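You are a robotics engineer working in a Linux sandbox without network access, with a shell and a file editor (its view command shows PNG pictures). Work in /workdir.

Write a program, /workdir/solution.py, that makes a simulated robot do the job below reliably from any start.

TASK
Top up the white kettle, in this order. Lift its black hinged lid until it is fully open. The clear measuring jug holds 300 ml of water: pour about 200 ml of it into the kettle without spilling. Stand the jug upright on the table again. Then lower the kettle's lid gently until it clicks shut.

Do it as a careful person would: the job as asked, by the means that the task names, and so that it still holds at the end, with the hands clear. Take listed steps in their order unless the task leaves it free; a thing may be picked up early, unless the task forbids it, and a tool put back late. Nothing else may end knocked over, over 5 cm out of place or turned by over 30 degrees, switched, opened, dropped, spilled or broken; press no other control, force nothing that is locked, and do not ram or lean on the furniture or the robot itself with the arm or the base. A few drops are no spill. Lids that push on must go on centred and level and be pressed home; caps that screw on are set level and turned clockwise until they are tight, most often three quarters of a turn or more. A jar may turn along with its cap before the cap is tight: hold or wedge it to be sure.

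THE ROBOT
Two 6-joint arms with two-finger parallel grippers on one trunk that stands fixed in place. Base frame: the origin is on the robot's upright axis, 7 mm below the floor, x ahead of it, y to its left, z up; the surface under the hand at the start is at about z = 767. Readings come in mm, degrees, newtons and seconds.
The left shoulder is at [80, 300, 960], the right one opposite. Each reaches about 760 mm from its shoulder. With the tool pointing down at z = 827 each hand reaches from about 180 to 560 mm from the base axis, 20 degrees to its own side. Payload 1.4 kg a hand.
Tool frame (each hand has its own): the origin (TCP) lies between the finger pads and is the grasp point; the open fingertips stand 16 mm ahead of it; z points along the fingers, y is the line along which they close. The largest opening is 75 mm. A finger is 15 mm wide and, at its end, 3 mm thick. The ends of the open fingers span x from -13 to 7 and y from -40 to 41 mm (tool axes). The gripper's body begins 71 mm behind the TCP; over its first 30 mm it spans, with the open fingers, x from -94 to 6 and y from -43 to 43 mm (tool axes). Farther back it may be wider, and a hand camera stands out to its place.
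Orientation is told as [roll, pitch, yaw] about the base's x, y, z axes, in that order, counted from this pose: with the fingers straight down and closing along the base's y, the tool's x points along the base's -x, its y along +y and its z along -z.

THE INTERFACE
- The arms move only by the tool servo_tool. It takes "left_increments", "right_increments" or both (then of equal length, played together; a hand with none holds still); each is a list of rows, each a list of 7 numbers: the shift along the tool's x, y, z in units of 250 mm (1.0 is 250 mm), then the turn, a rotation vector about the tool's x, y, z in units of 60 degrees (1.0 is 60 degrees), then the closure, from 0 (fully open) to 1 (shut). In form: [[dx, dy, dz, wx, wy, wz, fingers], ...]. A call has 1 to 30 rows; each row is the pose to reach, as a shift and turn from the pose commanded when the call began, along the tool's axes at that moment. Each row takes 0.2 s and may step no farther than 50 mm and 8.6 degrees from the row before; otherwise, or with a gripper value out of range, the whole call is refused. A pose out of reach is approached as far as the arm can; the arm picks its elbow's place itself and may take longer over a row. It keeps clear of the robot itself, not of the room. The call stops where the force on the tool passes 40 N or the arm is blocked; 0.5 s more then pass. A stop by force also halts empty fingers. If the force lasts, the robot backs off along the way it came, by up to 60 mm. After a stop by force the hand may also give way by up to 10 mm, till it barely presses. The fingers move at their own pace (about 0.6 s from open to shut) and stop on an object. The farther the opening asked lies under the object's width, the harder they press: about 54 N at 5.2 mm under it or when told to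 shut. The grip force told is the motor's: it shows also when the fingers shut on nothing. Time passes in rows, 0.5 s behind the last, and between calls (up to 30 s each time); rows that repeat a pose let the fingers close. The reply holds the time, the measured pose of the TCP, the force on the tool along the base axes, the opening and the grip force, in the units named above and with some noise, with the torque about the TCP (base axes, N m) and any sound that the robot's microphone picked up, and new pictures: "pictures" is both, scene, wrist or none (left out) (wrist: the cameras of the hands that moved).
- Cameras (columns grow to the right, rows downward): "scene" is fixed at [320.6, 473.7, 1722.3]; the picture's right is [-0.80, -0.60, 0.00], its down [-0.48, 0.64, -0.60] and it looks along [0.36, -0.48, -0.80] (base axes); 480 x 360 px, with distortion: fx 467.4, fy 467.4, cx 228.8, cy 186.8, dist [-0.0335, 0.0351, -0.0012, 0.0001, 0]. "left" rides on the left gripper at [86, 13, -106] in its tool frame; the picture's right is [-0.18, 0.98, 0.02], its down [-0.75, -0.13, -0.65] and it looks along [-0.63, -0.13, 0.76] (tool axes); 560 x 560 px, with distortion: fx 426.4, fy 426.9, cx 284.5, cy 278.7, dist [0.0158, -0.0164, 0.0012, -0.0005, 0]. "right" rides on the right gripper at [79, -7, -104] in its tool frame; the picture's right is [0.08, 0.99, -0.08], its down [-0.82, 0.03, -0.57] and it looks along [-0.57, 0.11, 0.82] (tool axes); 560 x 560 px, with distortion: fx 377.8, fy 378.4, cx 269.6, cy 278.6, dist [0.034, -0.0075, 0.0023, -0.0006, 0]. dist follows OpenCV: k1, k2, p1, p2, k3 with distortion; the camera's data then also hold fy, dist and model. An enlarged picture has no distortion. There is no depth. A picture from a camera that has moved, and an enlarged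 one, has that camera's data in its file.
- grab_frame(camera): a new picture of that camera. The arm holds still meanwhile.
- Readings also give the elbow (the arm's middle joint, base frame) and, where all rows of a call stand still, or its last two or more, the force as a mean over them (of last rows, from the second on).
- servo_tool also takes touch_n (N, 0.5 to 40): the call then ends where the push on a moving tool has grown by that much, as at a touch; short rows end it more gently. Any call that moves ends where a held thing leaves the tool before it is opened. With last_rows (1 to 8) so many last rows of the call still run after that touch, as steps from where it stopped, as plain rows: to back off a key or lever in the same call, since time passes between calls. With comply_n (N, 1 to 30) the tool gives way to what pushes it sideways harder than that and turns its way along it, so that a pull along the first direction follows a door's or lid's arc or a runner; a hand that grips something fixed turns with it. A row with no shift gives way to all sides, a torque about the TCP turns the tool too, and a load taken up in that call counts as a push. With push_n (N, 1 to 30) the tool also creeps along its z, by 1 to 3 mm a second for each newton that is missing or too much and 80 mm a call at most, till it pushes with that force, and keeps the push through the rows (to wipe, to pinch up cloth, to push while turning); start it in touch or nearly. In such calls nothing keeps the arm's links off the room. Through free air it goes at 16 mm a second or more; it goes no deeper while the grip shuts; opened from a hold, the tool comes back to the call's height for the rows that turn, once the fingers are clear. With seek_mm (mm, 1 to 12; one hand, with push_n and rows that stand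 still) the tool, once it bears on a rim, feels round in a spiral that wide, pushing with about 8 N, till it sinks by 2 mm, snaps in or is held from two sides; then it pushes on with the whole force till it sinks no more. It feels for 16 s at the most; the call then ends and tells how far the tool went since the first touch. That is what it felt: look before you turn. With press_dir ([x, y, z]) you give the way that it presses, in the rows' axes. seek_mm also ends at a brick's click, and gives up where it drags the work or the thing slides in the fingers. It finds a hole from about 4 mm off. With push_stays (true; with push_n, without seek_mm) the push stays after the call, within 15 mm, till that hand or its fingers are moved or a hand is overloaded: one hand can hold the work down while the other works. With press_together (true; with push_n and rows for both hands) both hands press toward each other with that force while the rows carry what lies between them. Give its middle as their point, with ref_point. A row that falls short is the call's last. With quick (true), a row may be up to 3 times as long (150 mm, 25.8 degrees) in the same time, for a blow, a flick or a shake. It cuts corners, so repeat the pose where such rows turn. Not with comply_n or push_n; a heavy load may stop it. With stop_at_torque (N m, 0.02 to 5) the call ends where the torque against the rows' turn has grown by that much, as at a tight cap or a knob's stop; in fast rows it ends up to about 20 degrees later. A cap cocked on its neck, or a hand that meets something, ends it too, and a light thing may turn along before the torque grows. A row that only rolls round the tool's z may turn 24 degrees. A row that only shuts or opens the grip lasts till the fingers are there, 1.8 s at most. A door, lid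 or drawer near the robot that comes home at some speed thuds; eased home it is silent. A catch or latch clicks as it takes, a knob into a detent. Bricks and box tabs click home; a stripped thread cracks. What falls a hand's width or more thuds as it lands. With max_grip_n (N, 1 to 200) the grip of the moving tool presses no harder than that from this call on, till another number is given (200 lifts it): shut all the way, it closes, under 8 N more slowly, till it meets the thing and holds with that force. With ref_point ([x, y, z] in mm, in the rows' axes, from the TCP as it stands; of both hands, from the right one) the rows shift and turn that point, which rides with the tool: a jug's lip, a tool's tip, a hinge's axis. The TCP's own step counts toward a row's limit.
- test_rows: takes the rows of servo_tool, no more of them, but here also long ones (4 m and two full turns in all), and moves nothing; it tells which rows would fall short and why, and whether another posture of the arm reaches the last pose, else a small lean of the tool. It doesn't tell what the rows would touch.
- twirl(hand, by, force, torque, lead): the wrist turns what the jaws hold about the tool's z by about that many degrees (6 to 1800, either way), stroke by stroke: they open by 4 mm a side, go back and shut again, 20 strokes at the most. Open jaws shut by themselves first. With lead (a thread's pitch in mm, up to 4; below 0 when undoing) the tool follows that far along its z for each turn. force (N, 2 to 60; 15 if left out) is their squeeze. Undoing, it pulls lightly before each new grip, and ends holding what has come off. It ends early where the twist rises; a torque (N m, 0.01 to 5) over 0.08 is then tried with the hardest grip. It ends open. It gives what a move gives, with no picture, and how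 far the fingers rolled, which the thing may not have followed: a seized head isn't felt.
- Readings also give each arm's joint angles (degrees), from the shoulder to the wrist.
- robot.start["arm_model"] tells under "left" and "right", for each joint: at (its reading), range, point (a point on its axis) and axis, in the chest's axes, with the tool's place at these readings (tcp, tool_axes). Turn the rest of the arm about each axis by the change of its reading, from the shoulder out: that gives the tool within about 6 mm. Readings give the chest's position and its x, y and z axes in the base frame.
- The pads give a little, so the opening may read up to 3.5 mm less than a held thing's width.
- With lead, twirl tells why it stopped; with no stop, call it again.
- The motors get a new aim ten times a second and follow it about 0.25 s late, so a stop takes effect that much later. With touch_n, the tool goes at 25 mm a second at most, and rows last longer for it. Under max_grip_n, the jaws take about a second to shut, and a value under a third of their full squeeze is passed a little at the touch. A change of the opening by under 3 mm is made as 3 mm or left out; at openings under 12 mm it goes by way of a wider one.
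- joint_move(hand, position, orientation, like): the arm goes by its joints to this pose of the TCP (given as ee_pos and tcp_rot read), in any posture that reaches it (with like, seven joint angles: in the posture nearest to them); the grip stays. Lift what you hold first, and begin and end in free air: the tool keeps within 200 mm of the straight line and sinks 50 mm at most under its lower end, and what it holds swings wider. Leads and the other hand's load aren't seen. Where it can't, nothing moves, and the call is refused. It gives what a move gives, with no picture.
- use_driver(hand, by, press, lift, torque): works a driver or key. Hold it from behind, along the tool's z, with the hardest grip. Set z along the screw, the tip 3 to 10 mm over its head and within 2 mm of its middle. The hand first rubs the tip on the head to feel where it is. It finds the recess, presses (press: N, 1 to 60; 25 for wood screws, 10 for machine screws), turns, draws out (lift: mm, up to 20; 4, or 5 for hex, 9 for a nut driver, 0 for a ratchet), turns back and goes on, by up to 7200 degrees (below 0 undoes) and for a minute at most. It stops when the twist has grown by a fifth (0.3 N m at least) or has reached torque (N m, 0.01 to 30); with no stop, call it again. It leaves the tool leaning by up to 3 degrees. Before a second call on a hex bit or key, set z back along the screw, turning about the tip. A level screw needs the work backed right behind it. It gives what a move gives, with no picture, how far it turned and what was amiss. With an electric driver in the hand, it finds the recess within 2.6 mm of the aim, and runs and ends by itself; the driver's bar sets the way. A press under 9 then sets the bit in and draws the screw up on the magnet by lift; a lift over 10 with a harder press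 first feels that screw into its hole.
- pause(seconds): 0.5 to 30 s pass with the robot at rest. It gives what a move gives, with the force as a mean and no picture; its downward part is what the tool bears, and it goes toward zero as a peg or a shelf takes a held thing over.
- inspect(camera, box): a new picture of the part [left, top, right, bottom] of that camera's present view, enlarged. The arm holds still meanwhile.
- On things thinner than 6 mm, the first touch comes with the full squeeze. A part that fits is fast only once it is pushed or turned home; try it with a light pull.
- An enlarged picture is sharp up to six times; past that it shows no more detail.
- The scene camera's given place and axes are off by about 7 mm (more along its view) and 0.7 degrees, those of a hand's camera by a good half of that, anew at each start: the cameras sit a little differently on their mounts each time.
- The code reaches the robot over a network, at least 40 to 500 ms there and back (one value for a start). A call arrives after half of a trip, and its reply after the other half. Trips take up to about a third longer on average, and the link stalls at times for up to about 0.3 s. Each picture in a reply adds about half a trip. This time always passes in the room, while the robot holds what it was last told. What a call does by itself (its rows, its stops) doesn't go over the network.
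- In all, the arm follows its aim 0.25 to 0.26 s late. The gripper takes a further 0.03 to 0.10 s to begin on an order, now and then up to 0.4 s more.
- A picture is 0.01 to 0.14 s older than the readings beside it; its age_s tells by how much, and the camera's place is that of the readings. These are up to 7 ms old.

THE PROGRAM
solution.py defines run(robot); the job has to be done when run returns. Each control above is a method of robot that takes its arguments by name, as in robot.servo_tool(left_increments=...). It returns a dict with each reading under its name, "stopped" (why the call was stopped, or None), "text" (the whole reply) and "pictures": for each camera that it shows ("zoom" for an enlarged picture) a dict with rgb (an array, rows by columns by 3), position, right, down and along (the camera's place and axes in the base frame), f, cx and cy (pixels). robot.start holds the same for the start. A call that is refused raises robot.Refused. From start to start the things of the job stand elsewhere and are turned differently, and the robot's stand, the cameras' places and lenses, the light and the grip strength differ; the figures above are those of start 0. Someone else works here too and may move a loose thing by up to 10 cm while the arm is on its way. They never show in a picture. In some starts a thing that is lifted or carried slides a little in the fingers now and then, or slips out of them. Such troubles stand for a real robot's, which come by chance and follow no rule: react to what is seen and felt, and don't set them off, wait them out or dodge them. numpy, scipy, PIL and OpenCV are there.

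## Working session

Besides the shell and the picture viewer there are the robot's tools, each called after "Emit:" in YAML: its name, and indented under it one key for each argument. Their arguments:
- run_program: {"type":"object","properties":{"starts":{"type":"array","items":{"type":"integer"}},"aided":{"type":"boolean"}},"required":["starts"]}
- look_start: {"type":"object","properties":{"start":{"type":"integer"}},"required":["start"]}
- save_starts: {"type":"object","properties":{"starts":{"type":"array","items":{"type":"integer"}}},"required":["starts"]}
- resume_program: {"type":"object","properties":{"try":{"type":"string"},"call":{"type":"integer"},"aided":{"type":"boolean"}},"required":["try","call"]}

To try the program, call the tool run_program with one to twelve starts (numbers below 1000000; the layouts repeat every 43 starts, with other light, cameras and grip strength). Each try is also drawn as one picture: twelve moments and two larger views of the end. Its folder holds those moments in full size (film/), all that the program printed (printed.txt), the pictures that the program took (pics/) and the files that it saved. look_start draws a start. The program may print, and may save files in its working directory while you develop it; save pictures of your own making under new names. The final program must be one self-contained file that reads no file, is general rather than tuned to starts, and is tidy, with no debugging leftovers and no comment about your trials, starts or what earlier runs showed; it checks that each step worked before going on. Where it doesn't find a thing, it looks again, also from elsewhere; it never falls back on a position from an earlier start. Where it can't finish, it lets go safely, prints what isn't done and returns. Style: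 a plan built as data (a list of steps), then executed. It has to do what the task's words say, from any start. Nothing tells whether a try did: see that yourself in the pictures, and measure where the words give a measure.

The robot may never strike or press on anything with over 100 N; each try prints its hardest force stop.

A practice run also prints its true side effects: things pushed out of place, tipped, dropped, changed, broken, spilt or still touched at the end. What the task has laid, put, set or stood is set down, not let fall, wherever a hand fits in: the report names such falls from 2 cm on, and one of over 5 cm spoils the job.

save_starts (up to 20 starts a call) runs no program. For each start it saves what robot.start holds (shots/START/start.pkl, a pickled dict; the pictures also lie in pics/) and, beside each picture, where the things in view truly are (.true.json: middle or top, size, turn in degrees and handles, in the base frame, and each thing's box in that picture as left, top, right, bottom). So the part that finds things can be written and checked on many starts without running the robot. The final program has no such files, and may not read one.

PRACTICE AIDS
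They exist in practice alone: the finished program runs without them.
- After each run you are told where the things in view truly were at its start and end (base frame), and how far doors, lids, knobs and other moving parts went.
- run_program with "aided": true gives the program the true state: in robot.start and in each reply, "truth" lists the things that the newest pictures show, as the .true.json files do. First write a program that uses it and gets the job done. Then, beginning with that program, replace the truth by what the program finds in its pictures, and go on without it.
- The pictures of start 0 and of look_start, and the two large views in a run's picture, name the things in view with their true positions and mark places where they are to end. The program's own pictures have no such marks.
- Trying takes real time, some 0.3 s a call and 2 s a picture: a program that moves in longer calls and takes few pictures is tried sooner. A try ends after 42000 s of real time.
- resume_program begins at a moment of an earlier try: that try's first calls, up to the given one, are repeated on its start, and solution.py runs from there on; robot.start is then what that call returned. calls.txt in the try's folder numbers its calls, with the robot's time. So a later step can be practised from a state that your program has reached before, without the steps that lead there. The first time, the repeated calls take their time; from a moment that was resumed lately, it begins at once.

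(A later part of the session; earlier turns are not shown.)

View /workdir/dev/m0.png

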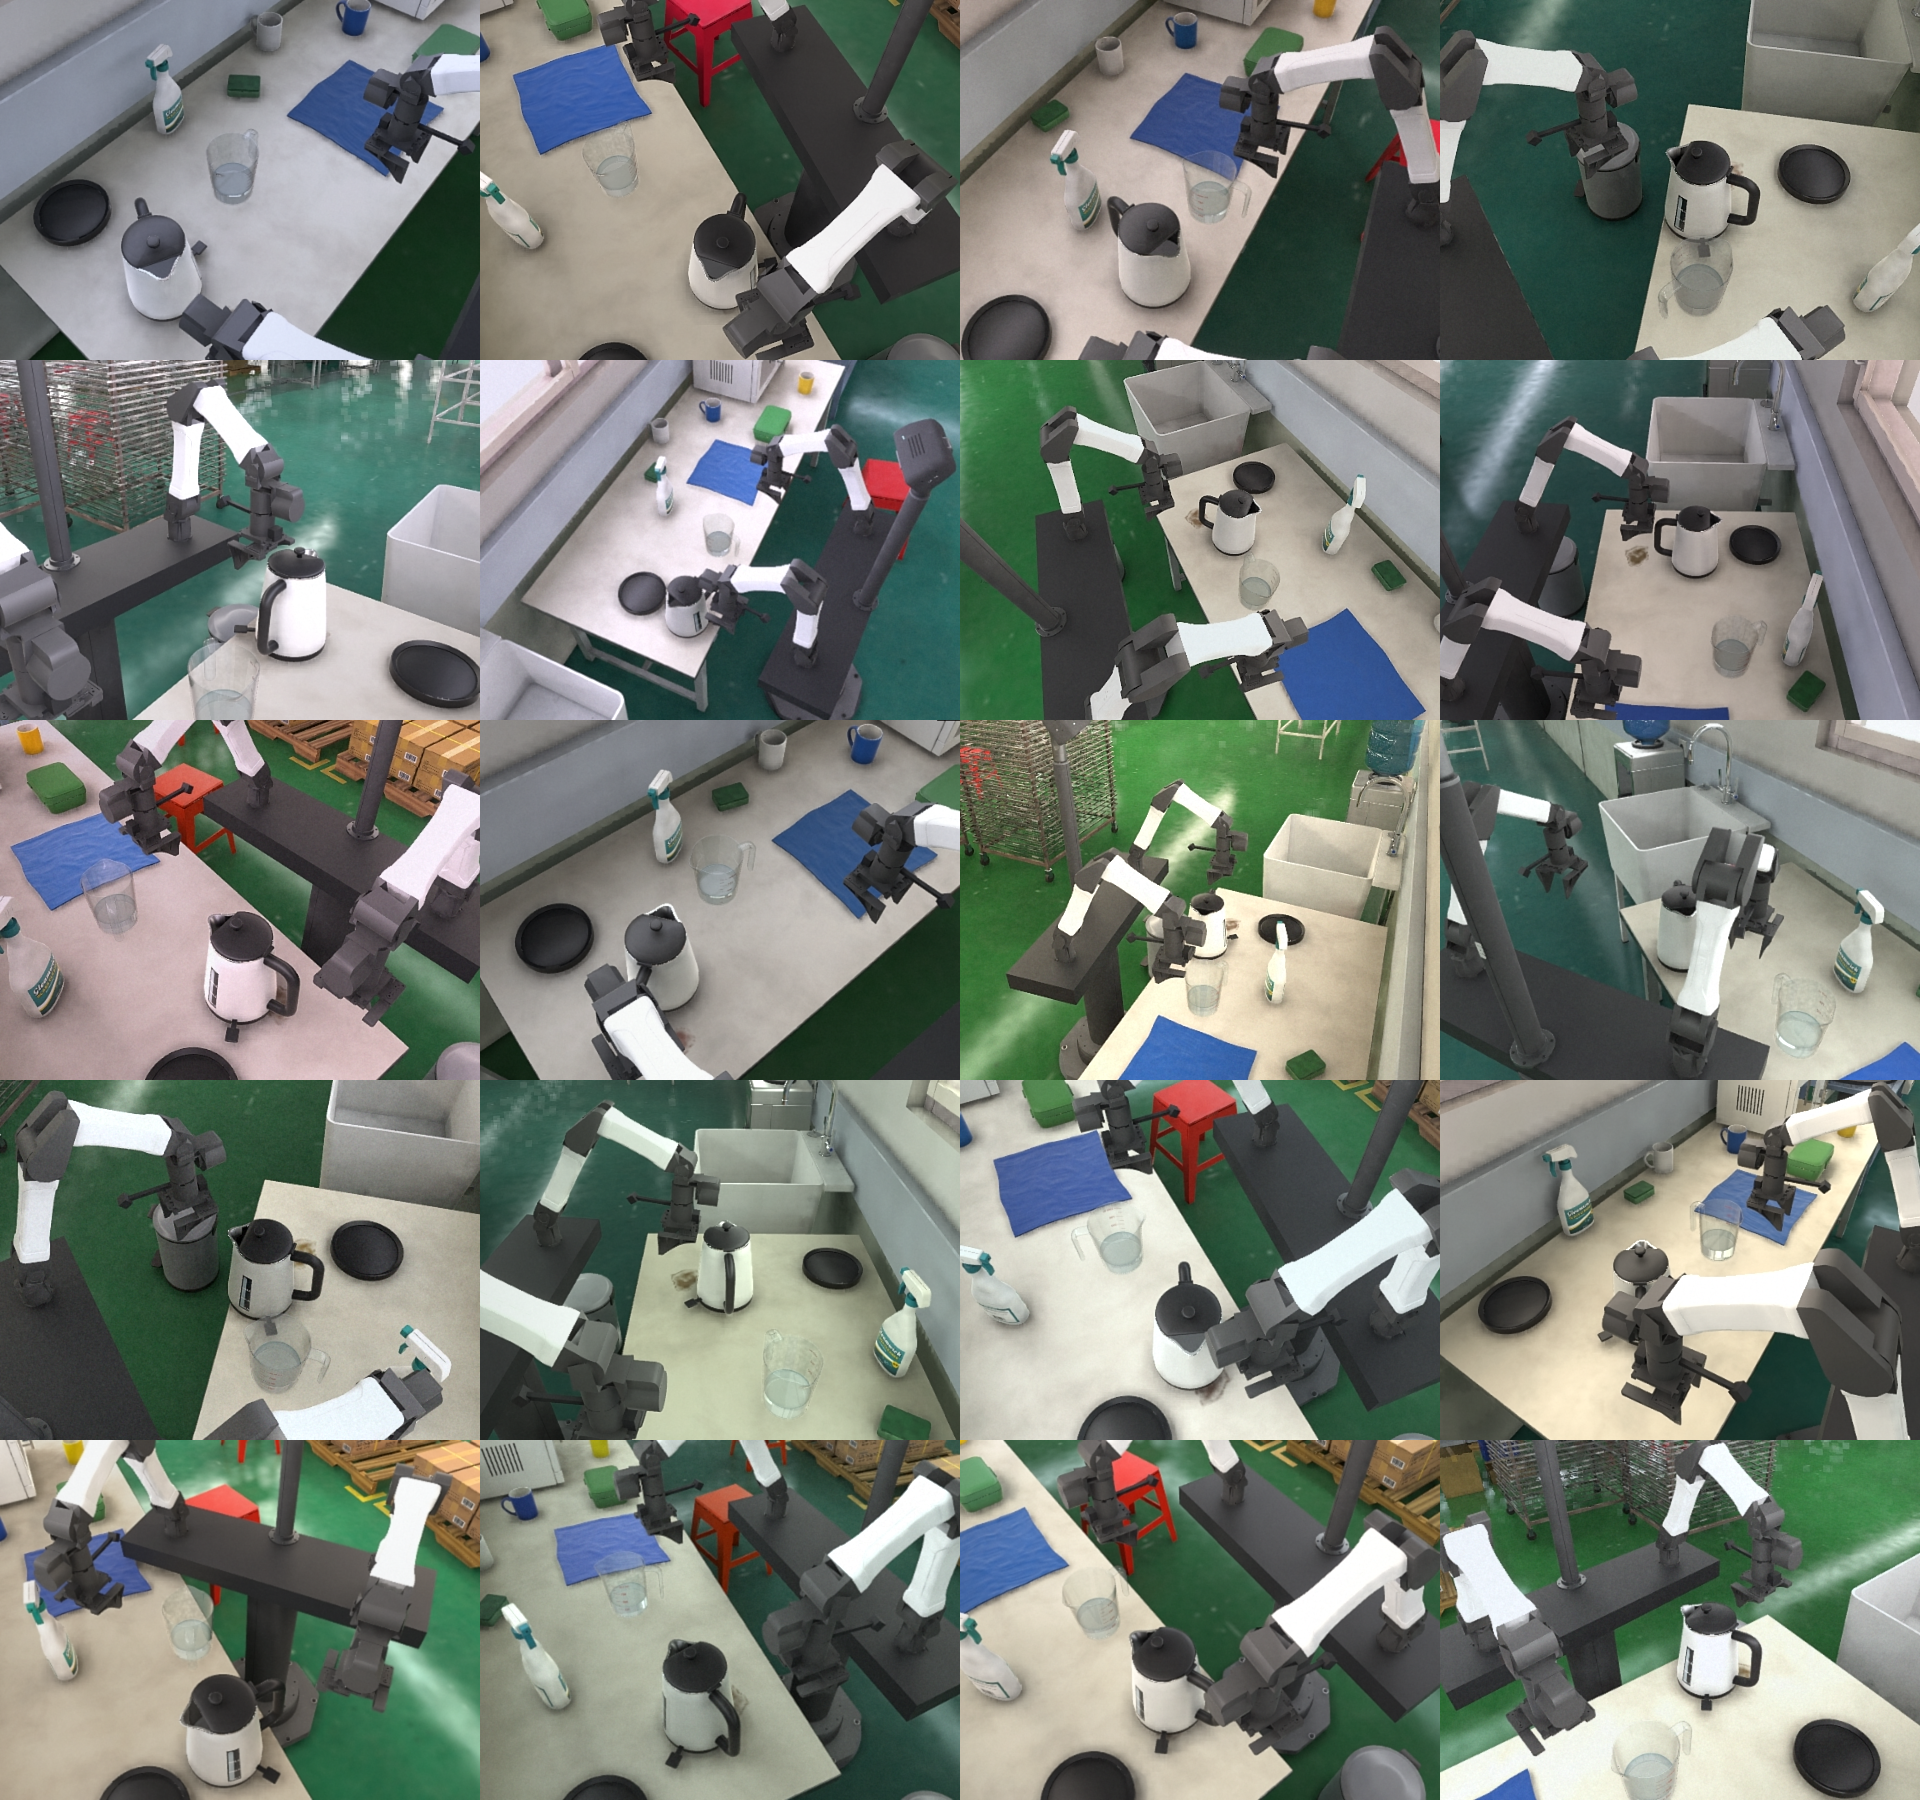

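View /workdir/dev/m1.png

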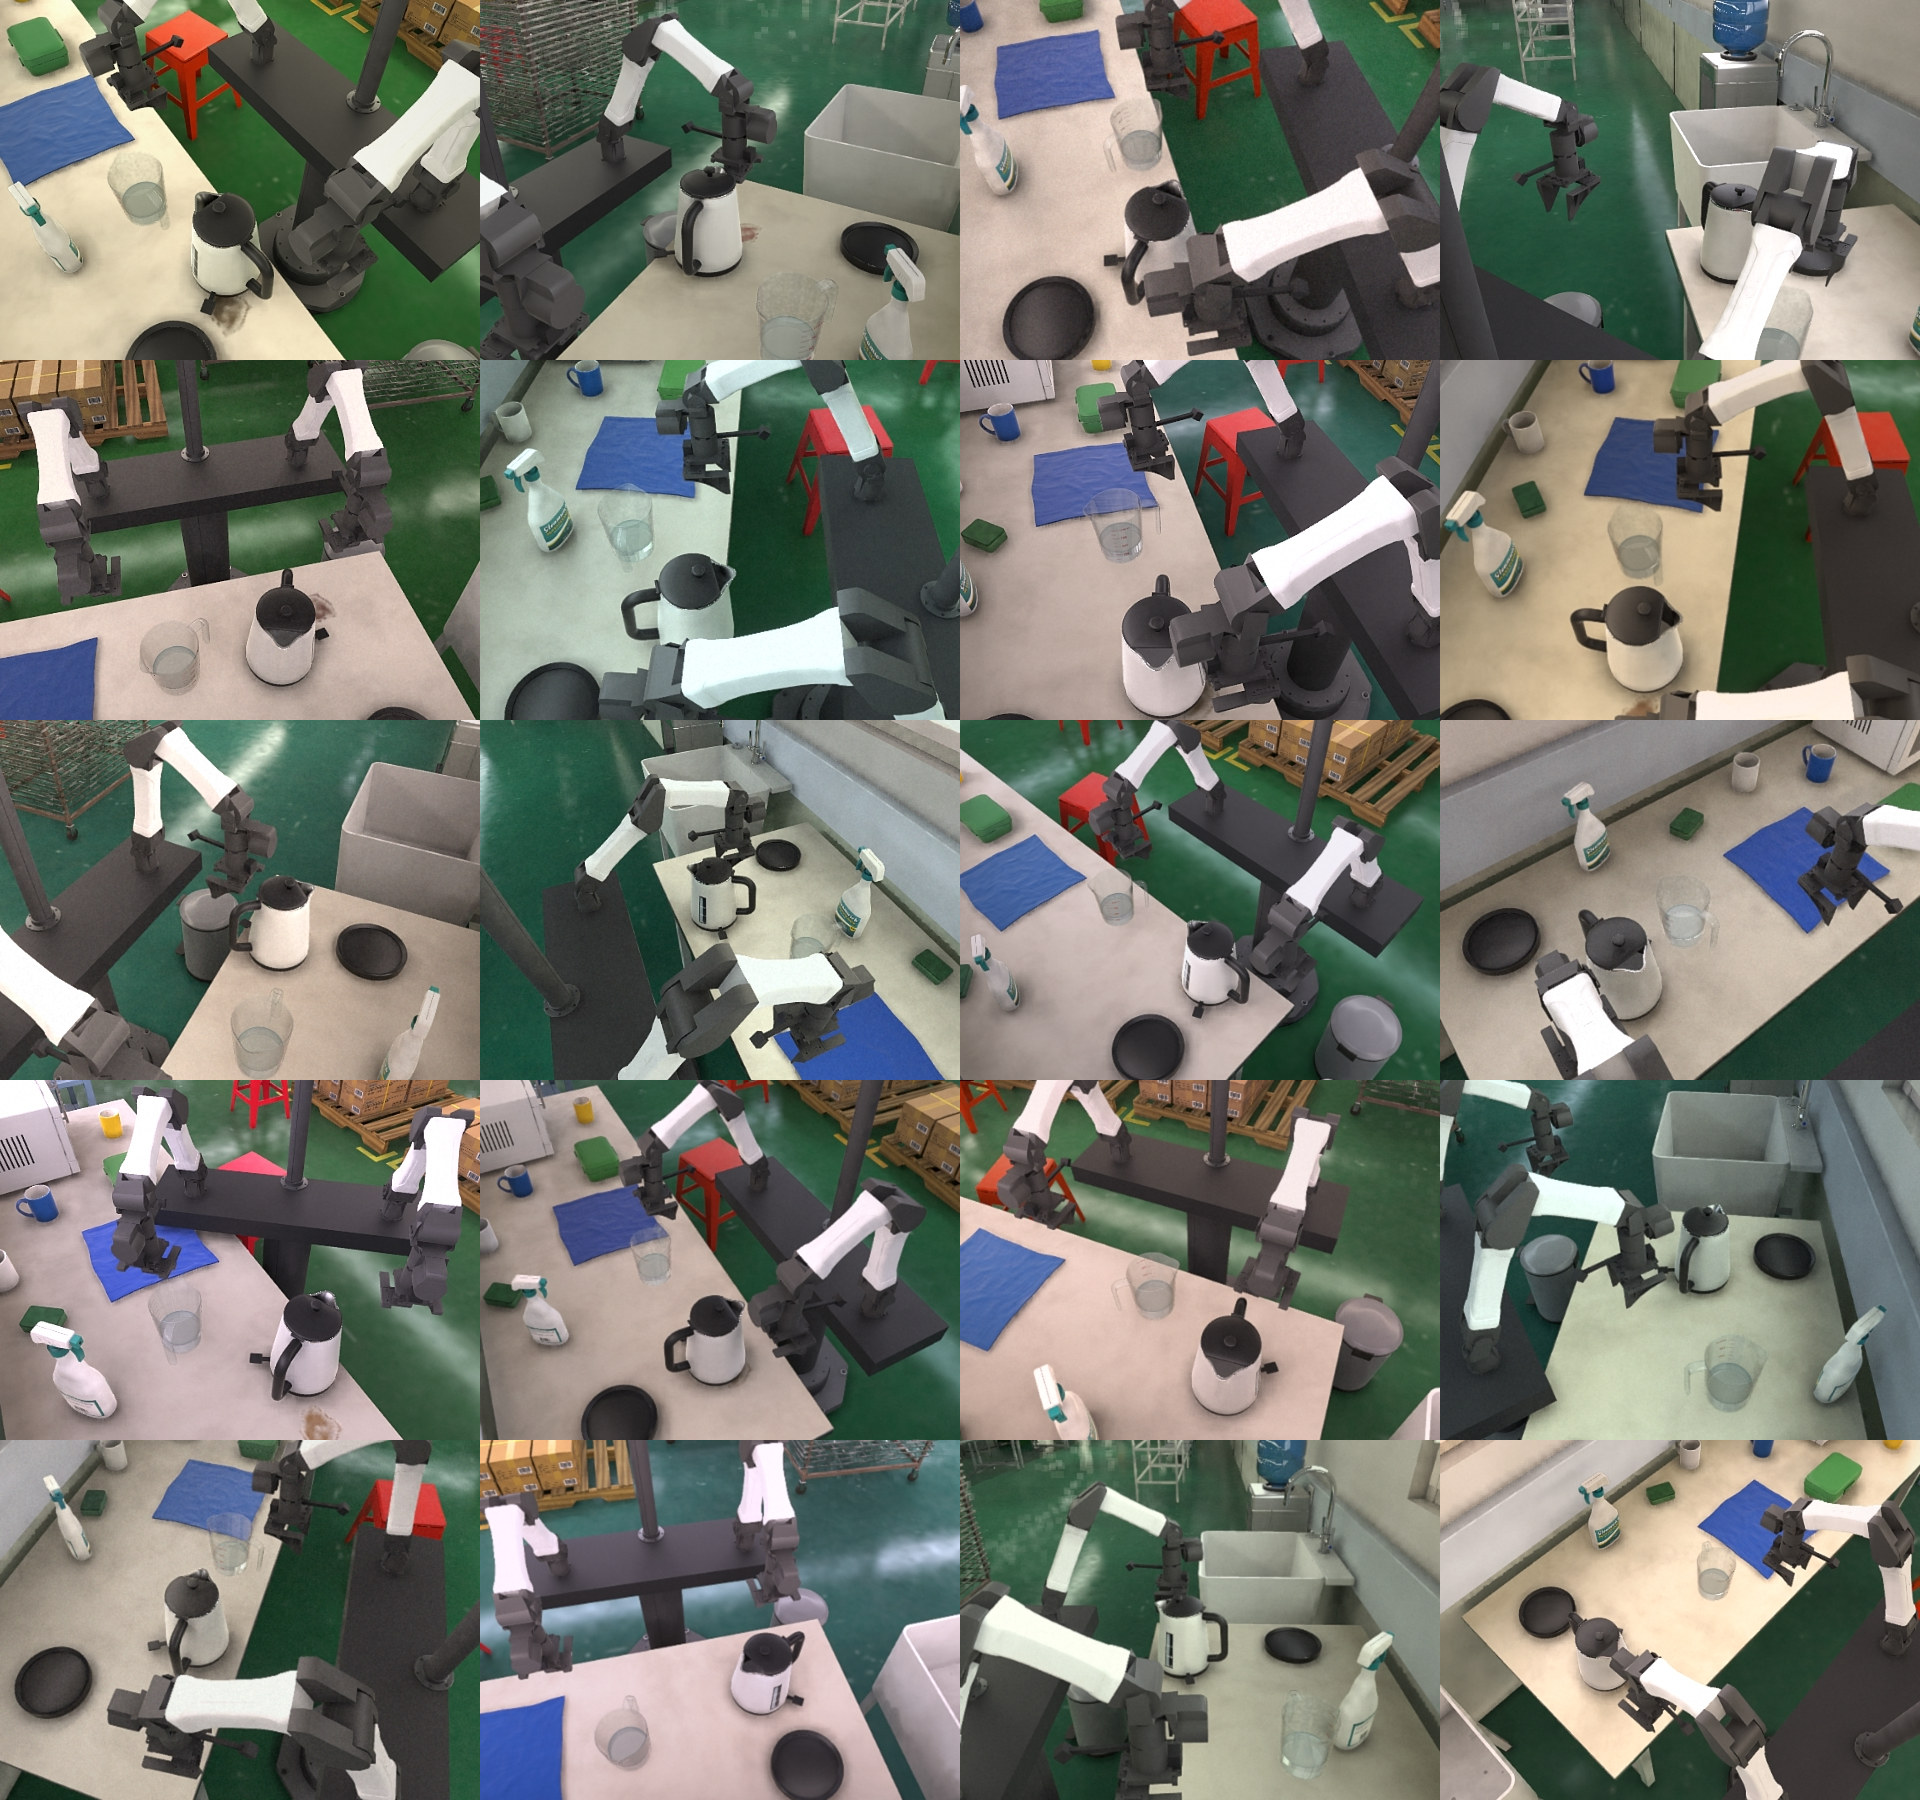

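View /workdir/dev/m2.png

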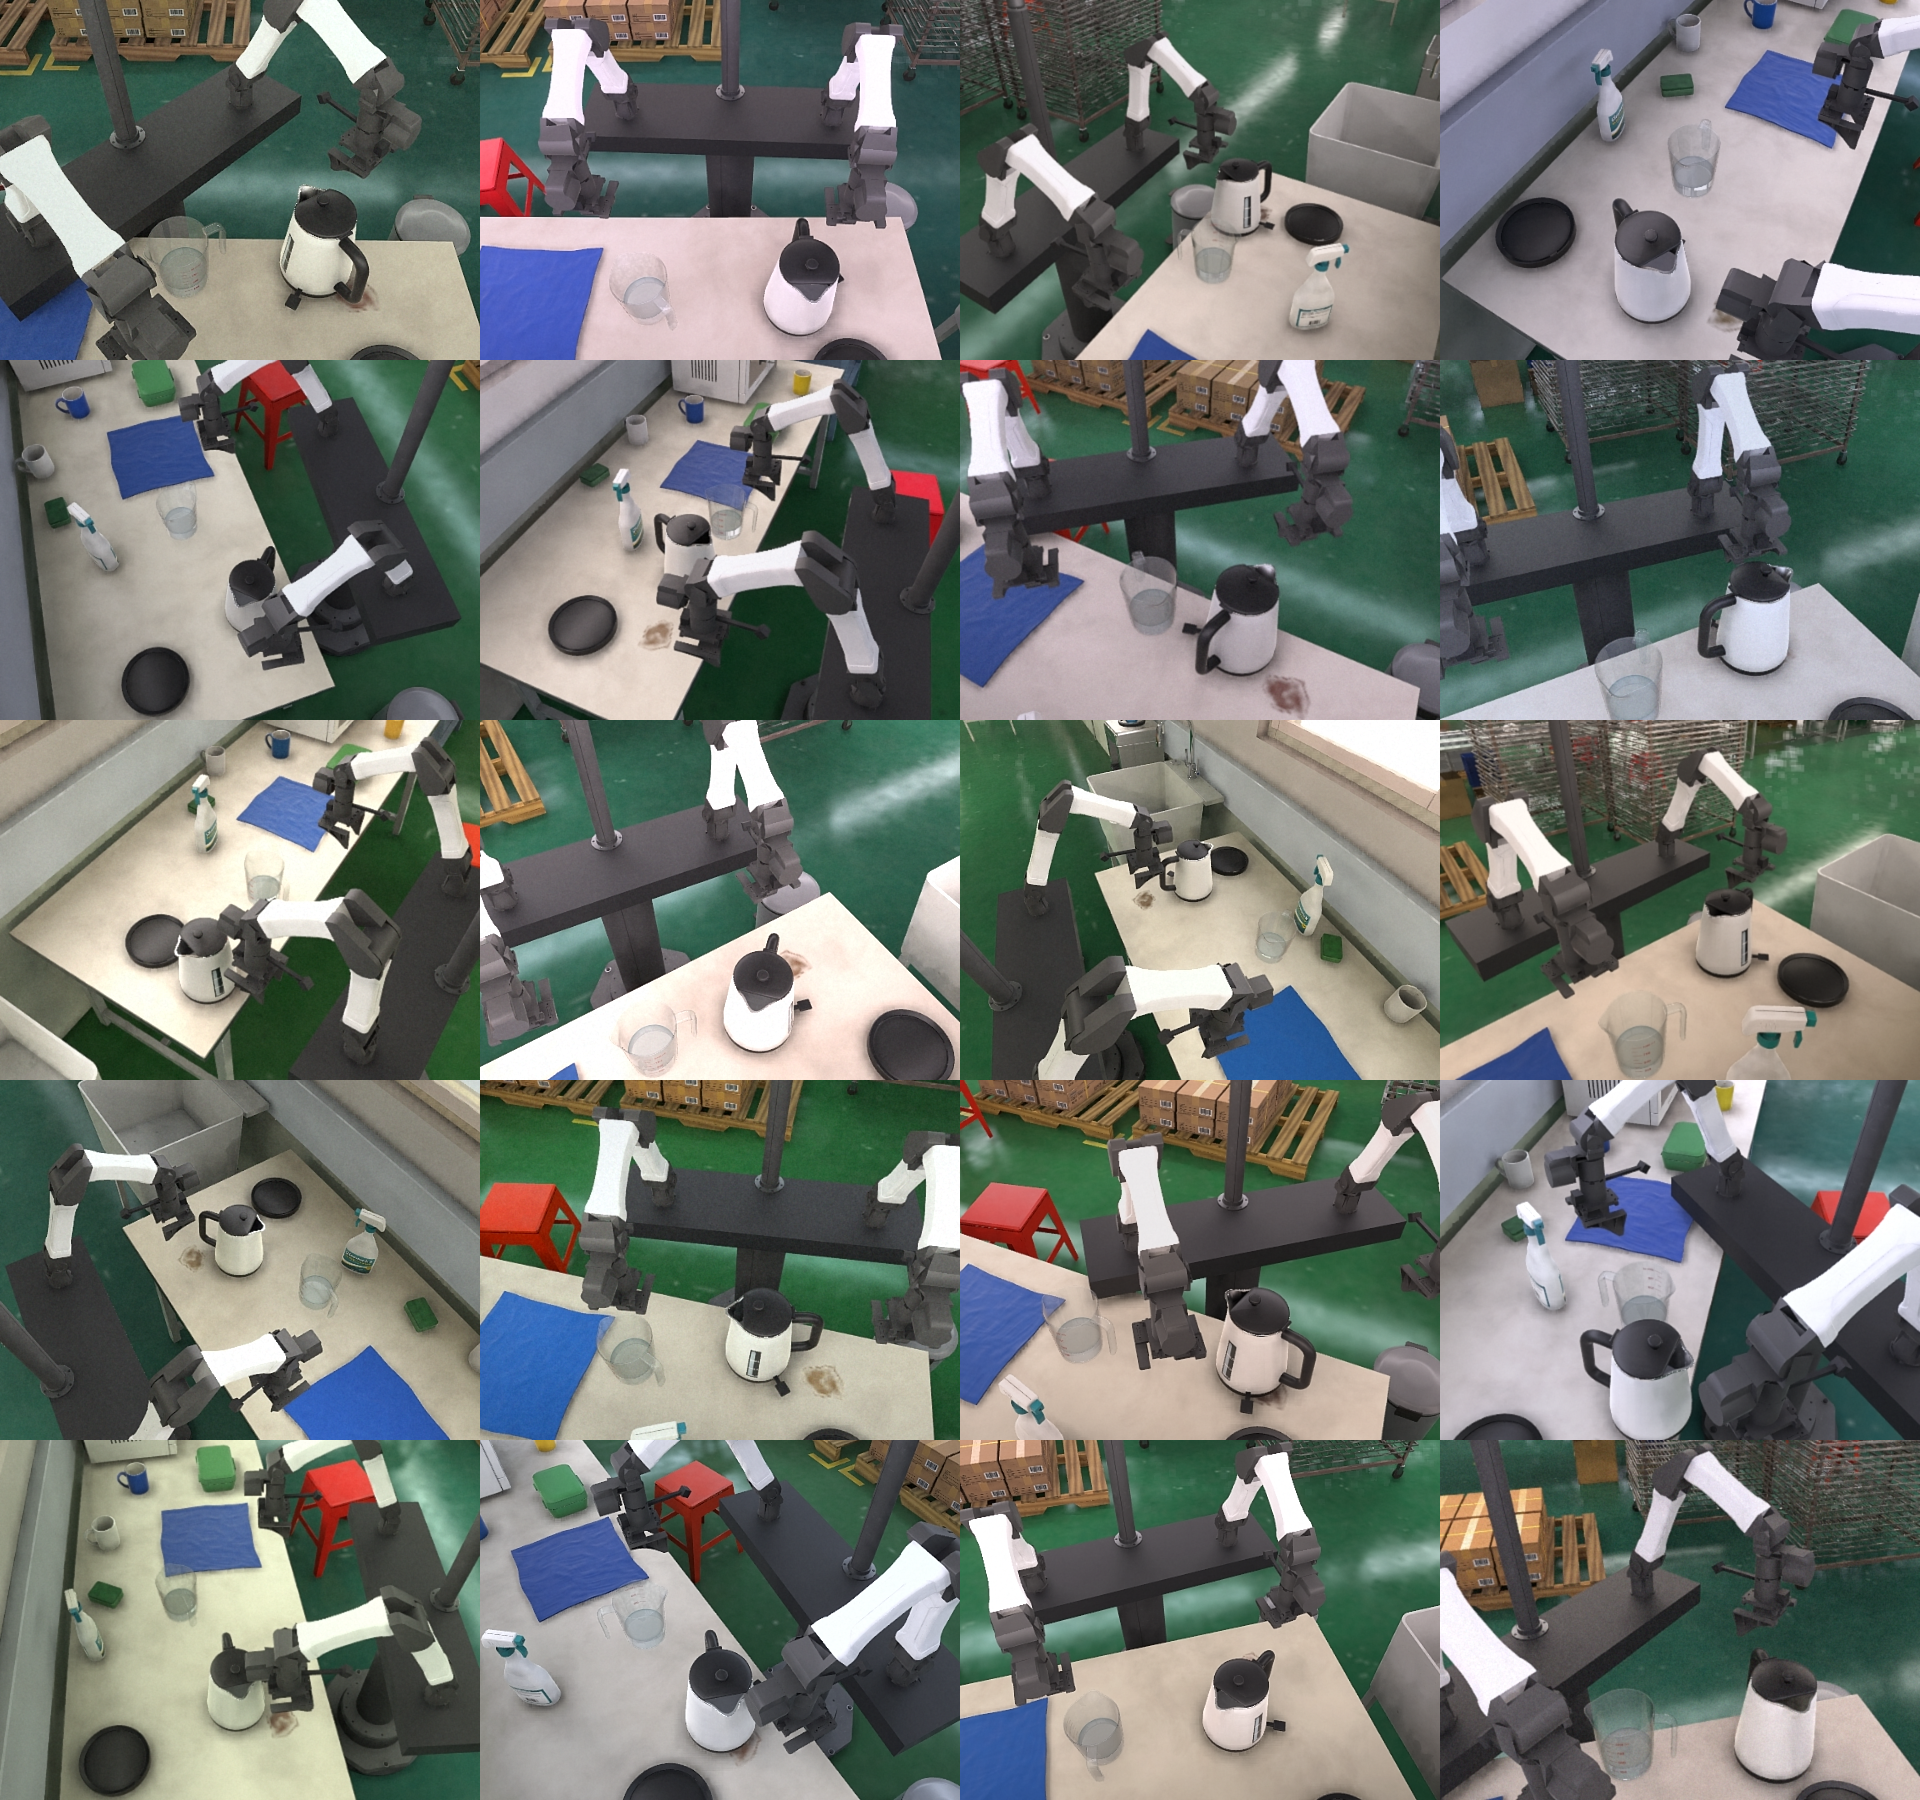

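```bash
cd /workdir; cat > solution.py <<'E'
import pickle, time, numpy as np
def run(robot):
    print([k for k in dir(robot) if not k.startswith('_')])
    T={t['name']:t for t in robot.start['truth']} if isinstance(robot.start['truth'],list) else robot.start['truth']
    print(robot.start['truth'])
    out=[]
    r=robot.grab_frame(camera='scene')
    print({k:v for k,v in r.items() if k!='pictures'})
    T={t['name']:t for t in r['truth']}
    for n in ['kettle','measuring jug']:
        b=T[n]['box']; c=[(b[0]+b[2])/2,(b[1]+b[3])/2]; h=max(b[2]-b[0],b[3]-b[1])/2+8
        r=robot.inspect(camera='scene',box=[max(0,int(c[0]-h)),max(0,int(c[1]-h)),min(480,int(c[0]+h)),min(360,int(c[1]+h))])
        print({k:v for k,v in r.items() if k!='pictures'})
        print({k:(v if k!='rgb' else v.shape) for k,v in r['pictures']['zoom'].items()})
        out.append(r)
    pickle.dump(out,open('z.pkl','wb'))
E
```

```text
(no output)
```

Emit:
run_program:
  starts: [3,59,40]
  aided: true

```text
start 3: the program crashed; ended at 0 s after 1 calls; force stops 0; side effects: none; picture: runs/004_start3/film.png
truly, at the start (base frame, mm): kettle lid middle [595.0, 100.0, 960.0], turned to -0.0 degrees (shut 0.0, open 82.0); measuring jug middle [463.0, -69.0, 834.0], turned -173.0 degrees; kettle middle [610.0, 76.0, 859.0], turned -57.0 degrees; microfibre cloth middle [340.0, -450.0, 764.0], its own corners [[332.0, -214.0, 765.0], [112.0, -451.0, 766.0], [345.0, -675.0, 764.0], [565.0, -438.0, 764.0]], 100% lying open; kettle switch middle [541.0, 4.0, 783.0], turned to -0.0 degrees (shut 0.0, open 14.0); spray bottle middle [797.0, -272.0, 896.0], turned -176.0 degrees
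truly, at the end (base frame, mm): kettle lid middle [595.0, 100.0, 960.0], turned to -0.0 degrees (shut 0.0, open 82.0); measuring jug middle [463.0, -69.0, 834.0], turned -173.0 degrees; kettle middle [610.0, 76.0, 859.0], turned -57.0 degrees; microfibre cloth middle [340.0, -450.0, 764.0], its own corners [[332.0, -214.0, 765.0], [112.0, -451.0, 766.0], [345.0, -675.0, 764.0], [565.0, -438.0, 764.0]], 100% lying open; kettle switch middle [541.0, 4.0, 783.0], turned to -0.0 degrees (shut 0.0, open 14.0); spray bottle middle [797.0, -272.0, 896.0], turned -176.0 degrees
truly, parts that move: kettle lid turns from 0 (shut) to 82 (open) degrees: -0 at the start, -0 to -0 on the way, -0 at the end; kettle switch turns from 0 (shut) to 14 (open) degrees: -0 at the start, -0 to -0 on the way, -0 at the end
e': [219.0, 156.0, 196.0], 'yaw': -57.0, 'tilt': 0, 'foot_top_z': [761.0, 957.0], 'handles': [[660.0, -3.0, 874.0]]}, {'name': 'microfibre cloth', 'centre': [340.0, -450.0, 764.0], 'corners': [[565.0, -438.0, 764.0], [332.0, -214.0, 765.0], [112.0, -451.0, 766.0], [345.0, -675.0, 764.0]], 'top_z': 767.0, 'own_corners': [[332.0, -214.0, 765.0], [112.0, -451.0, 766.0], [345.0, -675.0, 764.0], [565.0, -438.0, 764.0]], 'lies_open': 1.0}, {'name': 'kettle switch', 'centre': [541.0, 4.0, 783.0], 'handles': [[539.0, -1.0, 787.0]], 'moves': 'turns', 'axis': [0.89, -0.46, 0.0], 'pivot': [560.0, 38.0, 783.0], 'now': -0.0, 'shut_open': [0.0, 14.0]}, {'name': 'spray bottle', 'centre': [797.0, -272.0, 896.0], 'size': [111.0, 58.0, 270.0], 'yaw': -176.0, 'tilt': 0, 'foot_top_z': [761.0, 1031.0]}]
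{'stopped': None, 'text': 'taken', 'taken': '', 'truth': [{'name': 'kettle lid', 'centre': [595.0, 100.0, 960.0], 'handles': [[586.0, 113.0, 983.0]], 'moves': 'turns', 'axis': [0.84, 0.54, 0.0], 'pivot': [626.0, 51.0, 960.0], 'now': -0.0, 'shut_open': [0.0, 82.0]}, {'name': 'measuring jug', 'centre': [463.0, -69.0, 834.0], 'size': [173.0, 120.0, 145.0], 'yaw': -173.0, 'tilt': 0, 'foot_top_z': [761.0, 906.0], 'handles': [[384.0, -79.0, 841.0]]}, {'name': 'kettle', 'centre': [610.0, 76.0, 859.0], 'size': [219.0, 156.0, 196.0], 'yaw': -57.0, 'tilt': 0, 'foot_top_z': [761.0, 957.0], 'handles': [[660.0, -3.0, 874.0]]}, {'name': 'microfibre cloth', 'centre': [340.0, -450.0, 764.0], 'corners': [[565.0, -438.0, 764.0], [332.0, -214.0, 765.0], [112.0, -451.0, 766.0], [345.0, -675.0, 764.0]], 'top_z': 767.0, 'own_corners': [[332.0, -214.0, 765.0], [112.0, -451.0, 766.0], [345.0, -675.0, 764.0], [565.0, -438.0, 764.0]], 'lies_open': 1.0}, {'name': 'kettle switch', 'centre': [541.0, 4.0, 783.0], 'handles': [[539.0, -1.0, 787.0]], 'moves': 'turns', 'axis': [0.89, -0.46, 0.0], 'pivot': [560.0, 38.0, 783.0], 'now': -0.0, 'shut_open': [0.0, 14.0]}, {'name': 'spray bottle', 'centre': [797.0, -272.0, 896.0], 'size': [111.0, 58.0, 270.0], 'yaw': -176.0, 'tilt': 0, 'foot_top_z': [761.0, 1031.0]}]}
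Traceback (most recent call last):
  File "solution.py", line 11, in run
    b=T[n]['box']; c=[(b[0]+b[2])/2,(b[1]+b[3])/2]; h=max(b[2]-b[0],b[3]-b[1])/2+8
      ~~~~^^^^^^^
KeyError: 'box'

start 59: the program crashed; ended at 0 s after 1 calls; force stops 0; side effects: none; picture: runs/004_start59/film.png
truly, at the start (base frame, mm): kettle lid middle [578.0, 100.0, 961.0], turned to -0.0 degrees (shut 0.0, open 82.0); measuring jug middle [372.0, -88.0, 835.0], turned 31.0 degrees; kettle middle [556.0, 118.0, 860.0], turned 142.0 degrees; spray bottle middle [543.0, -352.0, 895.0], turned -135.0 degrees; kettle switch middle [597.0, 209.0, 784.0], turned to -0.0 degrees (shut 0.0, open 14.0); microfibre cloth middle [245.0, -533.0, 765.0], its own corners [[228.0, -297.0, 766.0], [17.0, -543.0, 767.0], [258.0, -758.0, 766.0], [469.0, -513.0, 765.0]], 100% lying open
truly, at the end (base frame, mm): kettle lid middle [578.0, 100.0, 961.0], turned to -0.0 degrees (shut 0.0, open 82.0); measuring jug middle [372.0, -88.0, 835.0], turned 31.0 degrees; kettle middle [556.0, 118.0, 860.0], turned 142.0 degrees; spray bottle middle [543.0, -352.0, 895.0], turned -135.0 degrees; kettle switch middle [597.0, 209.0, 784.0], turned to -0.0 degrees (shut 0.0, open 14.0); microfibre cloth middle [245.0, -533.0, 765.0], its own corners [[228.0, -297.0, 766.0], [17.0, -543.0, 767.0], [258.0, -758.0, 766.0], [469.0, -513.0, 765.0]], 100% lying open
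truly, parts that move: kettle lid turns from 0 (shut) to 82 (open) degrees: -0 at the start, -0 to -0 on the way, -0 at the end; kettle switch turns from 0 (shut) to 14 (open) degrees: -0 at the start, -0 to -0 on the way, -0 at the end
9.0, 156.0, 196.0], 'yaw': 142.0, 'tilt': 0, 'foot_top_z': [762.0, 958.0], 'handles': [[483.0, 176.0, 876.0]]}, {'name': 'spray bottle', 'centre': [543.0, -352.0, 895.0], 'size': [109.0, 57.0, 265.0], 'yaw': -135.0, 'tilt': 0, 'foot_top_z': [762.0, 1027.0]}, {'name': 'kettle switch', 'centre': [597.0, 209.0, 784.0], 'handles': [[598.0, 214.0, 788.0]], 'moves': 'turns', 'axis': [-0.99, 0.14, 0.0], 'pivot': [591.0, 170.0, 784.0], 'now': -0.0, 'shut_open': [0.0, 14.0]}, {'name': 'microfibre cloth', 'centre': [245.0, -533.0, 765.0], 'corners': [[469.0, -513.0, 765.0], [228.0, -297.0, 766.0], [17.0, -543.0, 767.0], [258.0, -758.0, 766.0]], 'top_z': 769.0, 'own_corners': [[228.0, -297.0, 766.0], [17.0, -543.0, 767.0], [258.0, -758.0, 766.0], [469.0, -513.0, 765.0]], 'lies_open': 1.0}]
{'stopped': None, 'text': 'taken', 'taken': '', 'truth': [{'name': 'kettle lid', 'centre': [578.0, 100.0, 961.0], 'handles': [[591.0, 91.0, 985.0]], 'moves': 'turns', 'axis': [-0.62, -0.79, 0.0], 'pivot': [533.0, 137.0, 961.0], 'now': -0.0, 'shut_open': [0.0, 82.0]}, {'name': 'measuring jug', 'centre': [372.0, -88.0, 835.0], 'size': [173.0, 120.0, 145.0], 'yaw': 31.0, 'tilt': 0, 'foot_top_z': [762.0, 907.0], 'handles': [[441.0, -47.0, 842.0]]}, {'name': 'kettle', 'centre': [556.0, 118.0, 860.0], 'size': [219.0, 156.0, 196.0], 'yaw': 142.0, 'tilt': 0, 'foot_top_z': [762.0, 958.0], 'handles': [[483.0, 176.0, 876.0]]}, {'name': 'spray bottle', 'centre': [543.0, -352.0, 895.0], 'size': [109.0, 57.0, 265.0], 'yaw': -135.0, 'tilt': 0, 'foot_top_z': [762.0, 1027.0]}, {'name':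 'kettle switch', 'centre': [597.0, 209.0, 784.0], 'handles': [[598.0, 214.0, 788.0]], 'moves': 'turns', 'axis': [-0.99, 0.14, 0.0], 'pivot': [591.0, 170.0, 784.0], 'now': -0.0, 'shut_open': [0.0, 14.0]}, {'name': 'microfibre cloth', 'centre': [245.0, -533.0, 765.0], 'corners': [[469.0, -513.0, 765.0], [228.0, -297.0, 766.0], [17.0, -543.0, 767.0], [258.0, -758.0, 766.0]], 'top_z': 769.0, 'own_corners': [[228.0, -297.0, 766.0], [17.0, -543.0, 767.0], [258.0, -758.0, 766.0], [469.0, -513.0, 765.0]], 'lies_open': 1.0}]}
Traceback (most recent call last):
  File "solution.py", line 11, in run
    b=T[n]['box']; c=[(b[0]+b[2])/2,(b[1]+b[3])/2]; h=max(b[2]-b[0],b[3]-b[1])/2+8
      ~~~~^^^^^^^
KeyError: 'box'

start 40: the program crashed; ended at 0 s after 1 calls; force stops 0; side effects: none; picture: runs/004_start40/film.png
truly, at the start (base frame, mm): kettle lid middle [498.0, 86.0, 960.0], turned to -0.0 degrees (shut 0.0, open 82.0); measuring jug middle [313.0, -117.0, 834.0], turned 73.0 degrees; kettle middle [525.0, 77.0, 859.0], turned -16.0 degrees; spray bottle middle [582.0, -383.0, 889.0], turned -124.0 degrees; kettle switch middle [521.0, -22.0, 783.0], turned to -0.0 degrees (shut 0.0, open 14.0); microfibre cloth middle [161.0, -485.0, 764.0], its own corners [[173.0, -249.0, 765.0], [-66.0, -467.0, 766.0], [147.0, -710.0, 764.0], [386.0, -492.0, 764.0]], 100% lying open; sponge middle [538.0, -592.0, 778.0]
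truly, at the end (base frame, mm): kettle lid middle [498.0, 86.0, 960.0], turned to -0.0 degrees (shut 0.0, open 82.0); measuring jug middle [313.0, -117.0, 834.0], turned 73.0 degrees; kettle middle [525.0, 77.0, 859.0], turned -16.0 degrees; spray bottle middle [582.0, -383.0, 889.0], turned -124.0 degrees; kettle switch middle [521.0, -22.0, 783.0], turned to -0.0 degrees (shut 0.0, open 14.0); microfibre cloth middle [161.0, -485.0, 764.0], its own corners [[173.0, -249.0, 765.0], [-66.0, -467.0, 766.0], [147.0, -710.0, 764.0], [386.0, -492.0, 764.0]], 100% lying open; sponge middle [538.0, -592.0, 778.0]
truly, parts that move: kettle lid turns from 0 (shut) to 82 (open) degrees: -0 at the start, -0 to -0 on the way, -0 at the end; kettle switch turns from 0 (shut) to 14 (open) degrees: -0 at the start, -0 to -0 on the way, -0 at the end
 'moves': 'turns', 'axis': [0.97, 0.24, 0.0], 'pivot': [512.0, 16.0, 783.0], 'now': -0.0, 'shut_open': [0.0, 14.0]}, {'name': 'microfibre cloth', 'centre': [161.0, -485.0, 764.0], 'corners': [[386.0, -492.0, 764.0], [173.0, -249.0, 765.0], [-66.0, -467.0, 766.0], [147.0, -710.0, 764.0]], 'top_z': 767.0, 'own_corners': [[173.0, -249.0, 765.0], [-66.0, -467.0, 766.0], [147.0, -710.0, 764.0], [386.0, -492.0, 764.0]], 'lies_open': 1.0}, {'name': 'sponge', 'centre': [538.0, -592.0, 778.0], 'corners': [[568.0, -547.0, 765.0], [485.0, -581.0, 778.0], [508.0, -636.0, 765.0], [591.0, -603.0, 765.0]], 'top_z': 793.0}]
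{'stopped': None, 'text': 'taken', 'taken': '', 'truth': [{'name': 'kettle lid', 'centre': [498.0, 86.0, 960.0], 'handles': [[482.0, 90.0, 984.0]], 'moves': 'turns', 'axis': [0.28, 0.96, 0.0], 'pivot': [554.0, 69.0, 960.0], 'now': -0.0, 'shut_open': [0.0, 82.0]}, {'name': 'measuring jug', 'centre': [313.0, -117.0, 834.0], 'size': [173.0, 120.0, 145.0], 'yaw': 73.0, 'tilt': 0, 'foot_top_z': [761.0, 906.0], 'handles': [[336.0, -40.0, 841.0]]}, {'name': 'kettle', 'centre': [525.0, 77.0, 859.0], 'size': [219.0, 156.0, 196.0], 'yaw': -16.0, 'tilt': 0, 'foot_top_z': [761.0, 957.0], 'handles': [[615.0, 51.0, 874.0]]}, {'name': 'spray bottle', 'centre': [582.0, -383.0, 889.0], 'size': [105.0, 55.0, 256.0], 'yaw': -124.0, 'tilt': 0, 'foot_top_z': [761.0, 1017.0]}, {'name': 'kettle switch', 'centre': [521.0, -22.0, 783.0], 'handles': [[522.0, -27.0, 787.0]], 'moves': 'turns', 'axis': [0.97, 0.24, 0.0], 'pivot': [512.0, 16.0, 783.0], 'now': -0.0, 'shut_open': [0.0, 14.0]}, {'name': 'microfibre cloth', 'centre': [161.0, -485.0, 764.0], 'corners': [[386.0, -492.0, 764.0], [173.0, -249.0, 765.0], [-66.0, -467.0, 766.0], [147.0, -710.0, 764.0]], 'top_z': 767.0, 'own_corners': [[173.0, -249.0, 765.0], [-66.0, -467.0, 766.0], [147.0, -710.0, 764.0], [386.0, -492.0, 764.0]], 'lies_open': 1.0}, {'name': 'sponge', 'centre': [538.0, -592.0, 778.0], 'corners': [[568.0, -547.0, 765.0], [485.0, -581.0, 778.0], [508.0, -636.0, 765.0], [591.0, -603.0, 765.0]], 'top_z': 793.0}]}
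Traceback (most recent call last):
  File "solution.py", line 11, in run
    b=T[n]['box']; c=[(b[0]+b[2])/2,(b[1]+b[3])/2]; h=max(b[2]-b[0],b[3]-b[1])/2+8
      ~~~~^^^^^^^
KeyError: 'box'
```

```bash
cd /workdir; cat > solution.py <<'E'
import pickle, time, numpy as np
def run(robot):
    T={t['name']:t for t in robot.start['truth']}
    p=robot.start['pictures']['scene']
    out=[robot.start]
    for n in ['kettle','measuring jug']:
        d=np.array(T[n]['centre'])-p['position']; z=d@p['along']
        c=[p['cx']+p['f']*d@p['right']/z,p['cy']+p['f']*d@p['down']/z]; h=(150 if n=='kettle' else 115)*p['f']/z
        r=robot.inspect(camera='scene',box=[max(0,int(c[0]-h)),max(0,int(c[1]-h)),min(480,int(c[0]+h)),min(360,int(c[1]+h))])
        out.append(r)
    print({k:(v if k!='rgb' else v.shape) for k,v in r['pictures']['zoom'].items()})
    pickle.dump(out,open('z.pkl','wb'))
    import os; print(os.getcwd(), os.listdir('.'))
E
```

```text
(no output)
```

Emit:
run_program:
  starts: [3,59,40]
  aided: true

```text
start 3: the program ran to its end; ended at 1 s after 2 calls; force stops 0; side effects: none; picture: runs/005_start3/film.png
truly, at the start (base frame, mm): kettle lid middle [595.0, 100.0, 960.0], turned to -0.0 degrees (shut 0.0, open 82.0); measuring jug middle [463.0, -69.0, 834.0], turned -173.0 degrees; kettle middle [610.0, 76.0, 859.0], turned -57.0 degrees; microfibre cloth middle [340.0, -450.0, 764.0], its own corners [[332.0, -214.0, 765.0], [112.0, -451.0, 766.0], [345.0, -675.0, 764.0], [565.0, -438.0, 764.0]], 100% lying open; kettle switch middle [541.0, 4.0, 783.0], turned to -0.0 degrees (shut 0.0, open 14.0); spray bottle middle [797.0, -272.0, 896.0], turned -176.0 degrees
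truly, at the end (base frame, mm): kettle lid middle [595.0, 100.0, 960.0], turned to -0.0 degrees (shut 0.0, open 82.0); measuring jug middle [463.0, -69.0, 834.0], turned -173.0 degrees; kettle middle [610.0, 76.0, 859.0], turned -57.0 degrees; microfibre cloth middle [340.0, -450.0, 764.0], its own corners [[332.0, -214.0, 765.0], [112.0, -451.0, 766.0], [345.0, -675.0, 764.0], [565.0, -438.0, 764.0]], 100% lying open; kettle switch middle [541.0, 4.0, 783.0], turned to -0.0 degrees (shut 0.0, open 14.0); spray bottle middle [797.0, -272.0, 896.0], turned -176.0 degrees
truly, parts that move: kettle lid turns from 0 (shut) to 82 (open) degrees: -0 at the start, -0 to -0 on the way, -0 at the end; kettle switch turns from 0 (shut) to 14 (open) degrees: -0 at the start, -0 to -0 on the way, -0 at the end
{'position': array([ 199.7, -393.4, 1717. ]), 'right': array([ 0.834 , -0.5518,  0.    ]), 'down': array([-0.4332, -0.6547, -0.6194]), 'along': array([ 0.3418,  0.5165, -0.7851]), 'f': 1461.8, 'cx': 177.5, 'cy': -160.7, 'age_s': 0.035, 'rgb': (358, 480, 3)}
/workdir/runs/005_start3 ['.link', 'z.pkl', 'solution.py', 'printed.txt', 'pics']

start 59: the program ran to its end; ended at 1 s after 2 calls; force stops 0; side effects: none; picture: runs/005_start59/film.png
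truly, at the start (base frame, mm): kettle lid middle [578.0, 100.0, 961.0], turned to -0.0 degrees (shut 0.0, open 82.0); measuring jug middle [372.0, -88.0, 835.0], turned 31.0 degrees; kettle middle [556.0, 118.0, 860.0], turned 142.0 degrees; spray bottle middle [543.0, -352.0, 895.0], turned -135.0 degrees; kettle switch middle [597.0, 209.0, 784.0], turned to -0.0 degrees (shut 0.0, open 14.0); microfibre cloth middle [245.0, -533.0, 765.0], its own corners [[228.0, -297.0, 766.0], [17.0, -543.0, 767.0], [258.0, -758.0, 766.0], [469.0, -513.0, 765.0]], 100% lying open
truly, at the end (base frame, mm): kettle lid middle [578.0, 100.0, 961.0], turned to -0.0 degrees (shut 0.0, open 82.0); measuring jug middle [372.0, -88.0, 835.0], turned 31.0 degrees; kettle middle [556.0, 118.0, 860.0], turned 142.0 degrees; spray bottle middle [543.0, -352.0, 895.0], turned -135.0 degrees; kettle switch middle [597.0, 209.0, 784.0], turned to -0.0 degrees (shut 0.0, open 14.0); microfibre cloth middle [245.0, -533.0, 765.0], its own corners [[228.0, -297.0, 766.0], [17.0, -543.0, 767.0], [258.0, -758.0, 766.0], [469.0, -513.0, 765.0]], 100% lying open
truly, parts that move: kettle lid turns from 0 (shut) to 82 (open) degrees: -0 at the start, -0 to -0 on the way, -0 at the end; kettle switch turns from 0 (shut) to 14 (open) degrees: -0 at the start, -0 to -0 on the way, -0 at the end
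{'position': array([ 798.3, -496.4, 1530.2]), 'right': array([0.7955, 0.606 , 0.    ]), 'down': array([ 0.3473, -0.4559, -0.8195]), 'along': array([-0.4966,  0.6519, -0.5731]), 'f': 1358.2, 'cx': 383.0, 'cy': -186.7, 'age_s': 0.048, 'rgb': (358, 480, 3)}
/workdir/runs/005_start59 ['.link', 'z.pkl', 'solution.py', 'printed.txt', 'pics']

start 40: the program ran to its end; ended at 1 s after 2 calls; force stops 0; side effects: none; picture: runs/005_start40/film.png
truly, at the start (base frame, mm): kettle lid middle [498.0, 86.0, 960.0], turned to -0.0 degrees (shut 0.0, open 82.0); measuring jug middle [313.0, -117.0, 834.0], turned 73.0 degrees; kettle middle [525.0, 77.0, 859.0], turned -16.0 degrees; spray bottle middle [582.0, -383.0, 889.0], turned -124.0 degrees; kettle switch middle [521.0, -22.0, 783.0], turned to -0.0 degrees (shut 0.0, open 14.0); microfibre cloth middle [161.0, -485.0, 764.0], its own corners [[173.0, -249.0, 765.0], [-66.0, -467.0, 766.0], [147.0, -710.0, 764.0], [386.0, -492.0, 764.0]], 100% lying open; sponge middle [538.0, -592.0, 778.0]
truly, at the end (base frame, mm): kettle lid middle [498.0, 86.0, 960.0], turned to -0.0 degrees (shut 0.0, open 82.0); measuring jug middle [313.0, -117.0, 834.0], turned 73.0 degrees; kettle middle [525.0, 77.0, 859.0], turned -16.0 degrees; spray bottle middle [582.0, -383.0, 889.0], turned -124.0 degrees; kettle switch middle [521.0, -22.0, 783.0], turned to -0.0 degrees (shut 0.0, open 14.0); microfibre cloth middle [161.0, -485.0, 764.0], its own corners [[173.0, -249.0, 765.0], [-66.0, -467.0, 766.0], [147.0, -710.0, 764.0], [386.0, -492.0, 764.0]], 100% lying open; sponge middle [538.0, -592.0, 778.0]
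truly, parts that move: kettle lid turns from 0 (shut) to 82 (open) degrees: -0 at the start, -0 to -0 on the way, -0 at the end; kettle switch turns from 0 (shut) to 14 (open) degrees: -0 at the start, -0 to -0 on the way, -0 at the end
{'position': array([ 757.2, -399.9, 1668. ]), 'right': array([0.7263, 0.6874, 0.    ]), 'down': array([ 0.5092, -0.538 , -0.6718]), 'along': array([-0.4618,  0.4879, -0.7407]), 'f': 1486.3, 'cx': 440.2, 'cy': -101.3, 'age_s': 0.036, 'rgb': (358, 480, 3)}
/workdir/runs/005_start40 ['.link', 'z.pkl', 'solution.py', 'printed.txt', 'pics']
```

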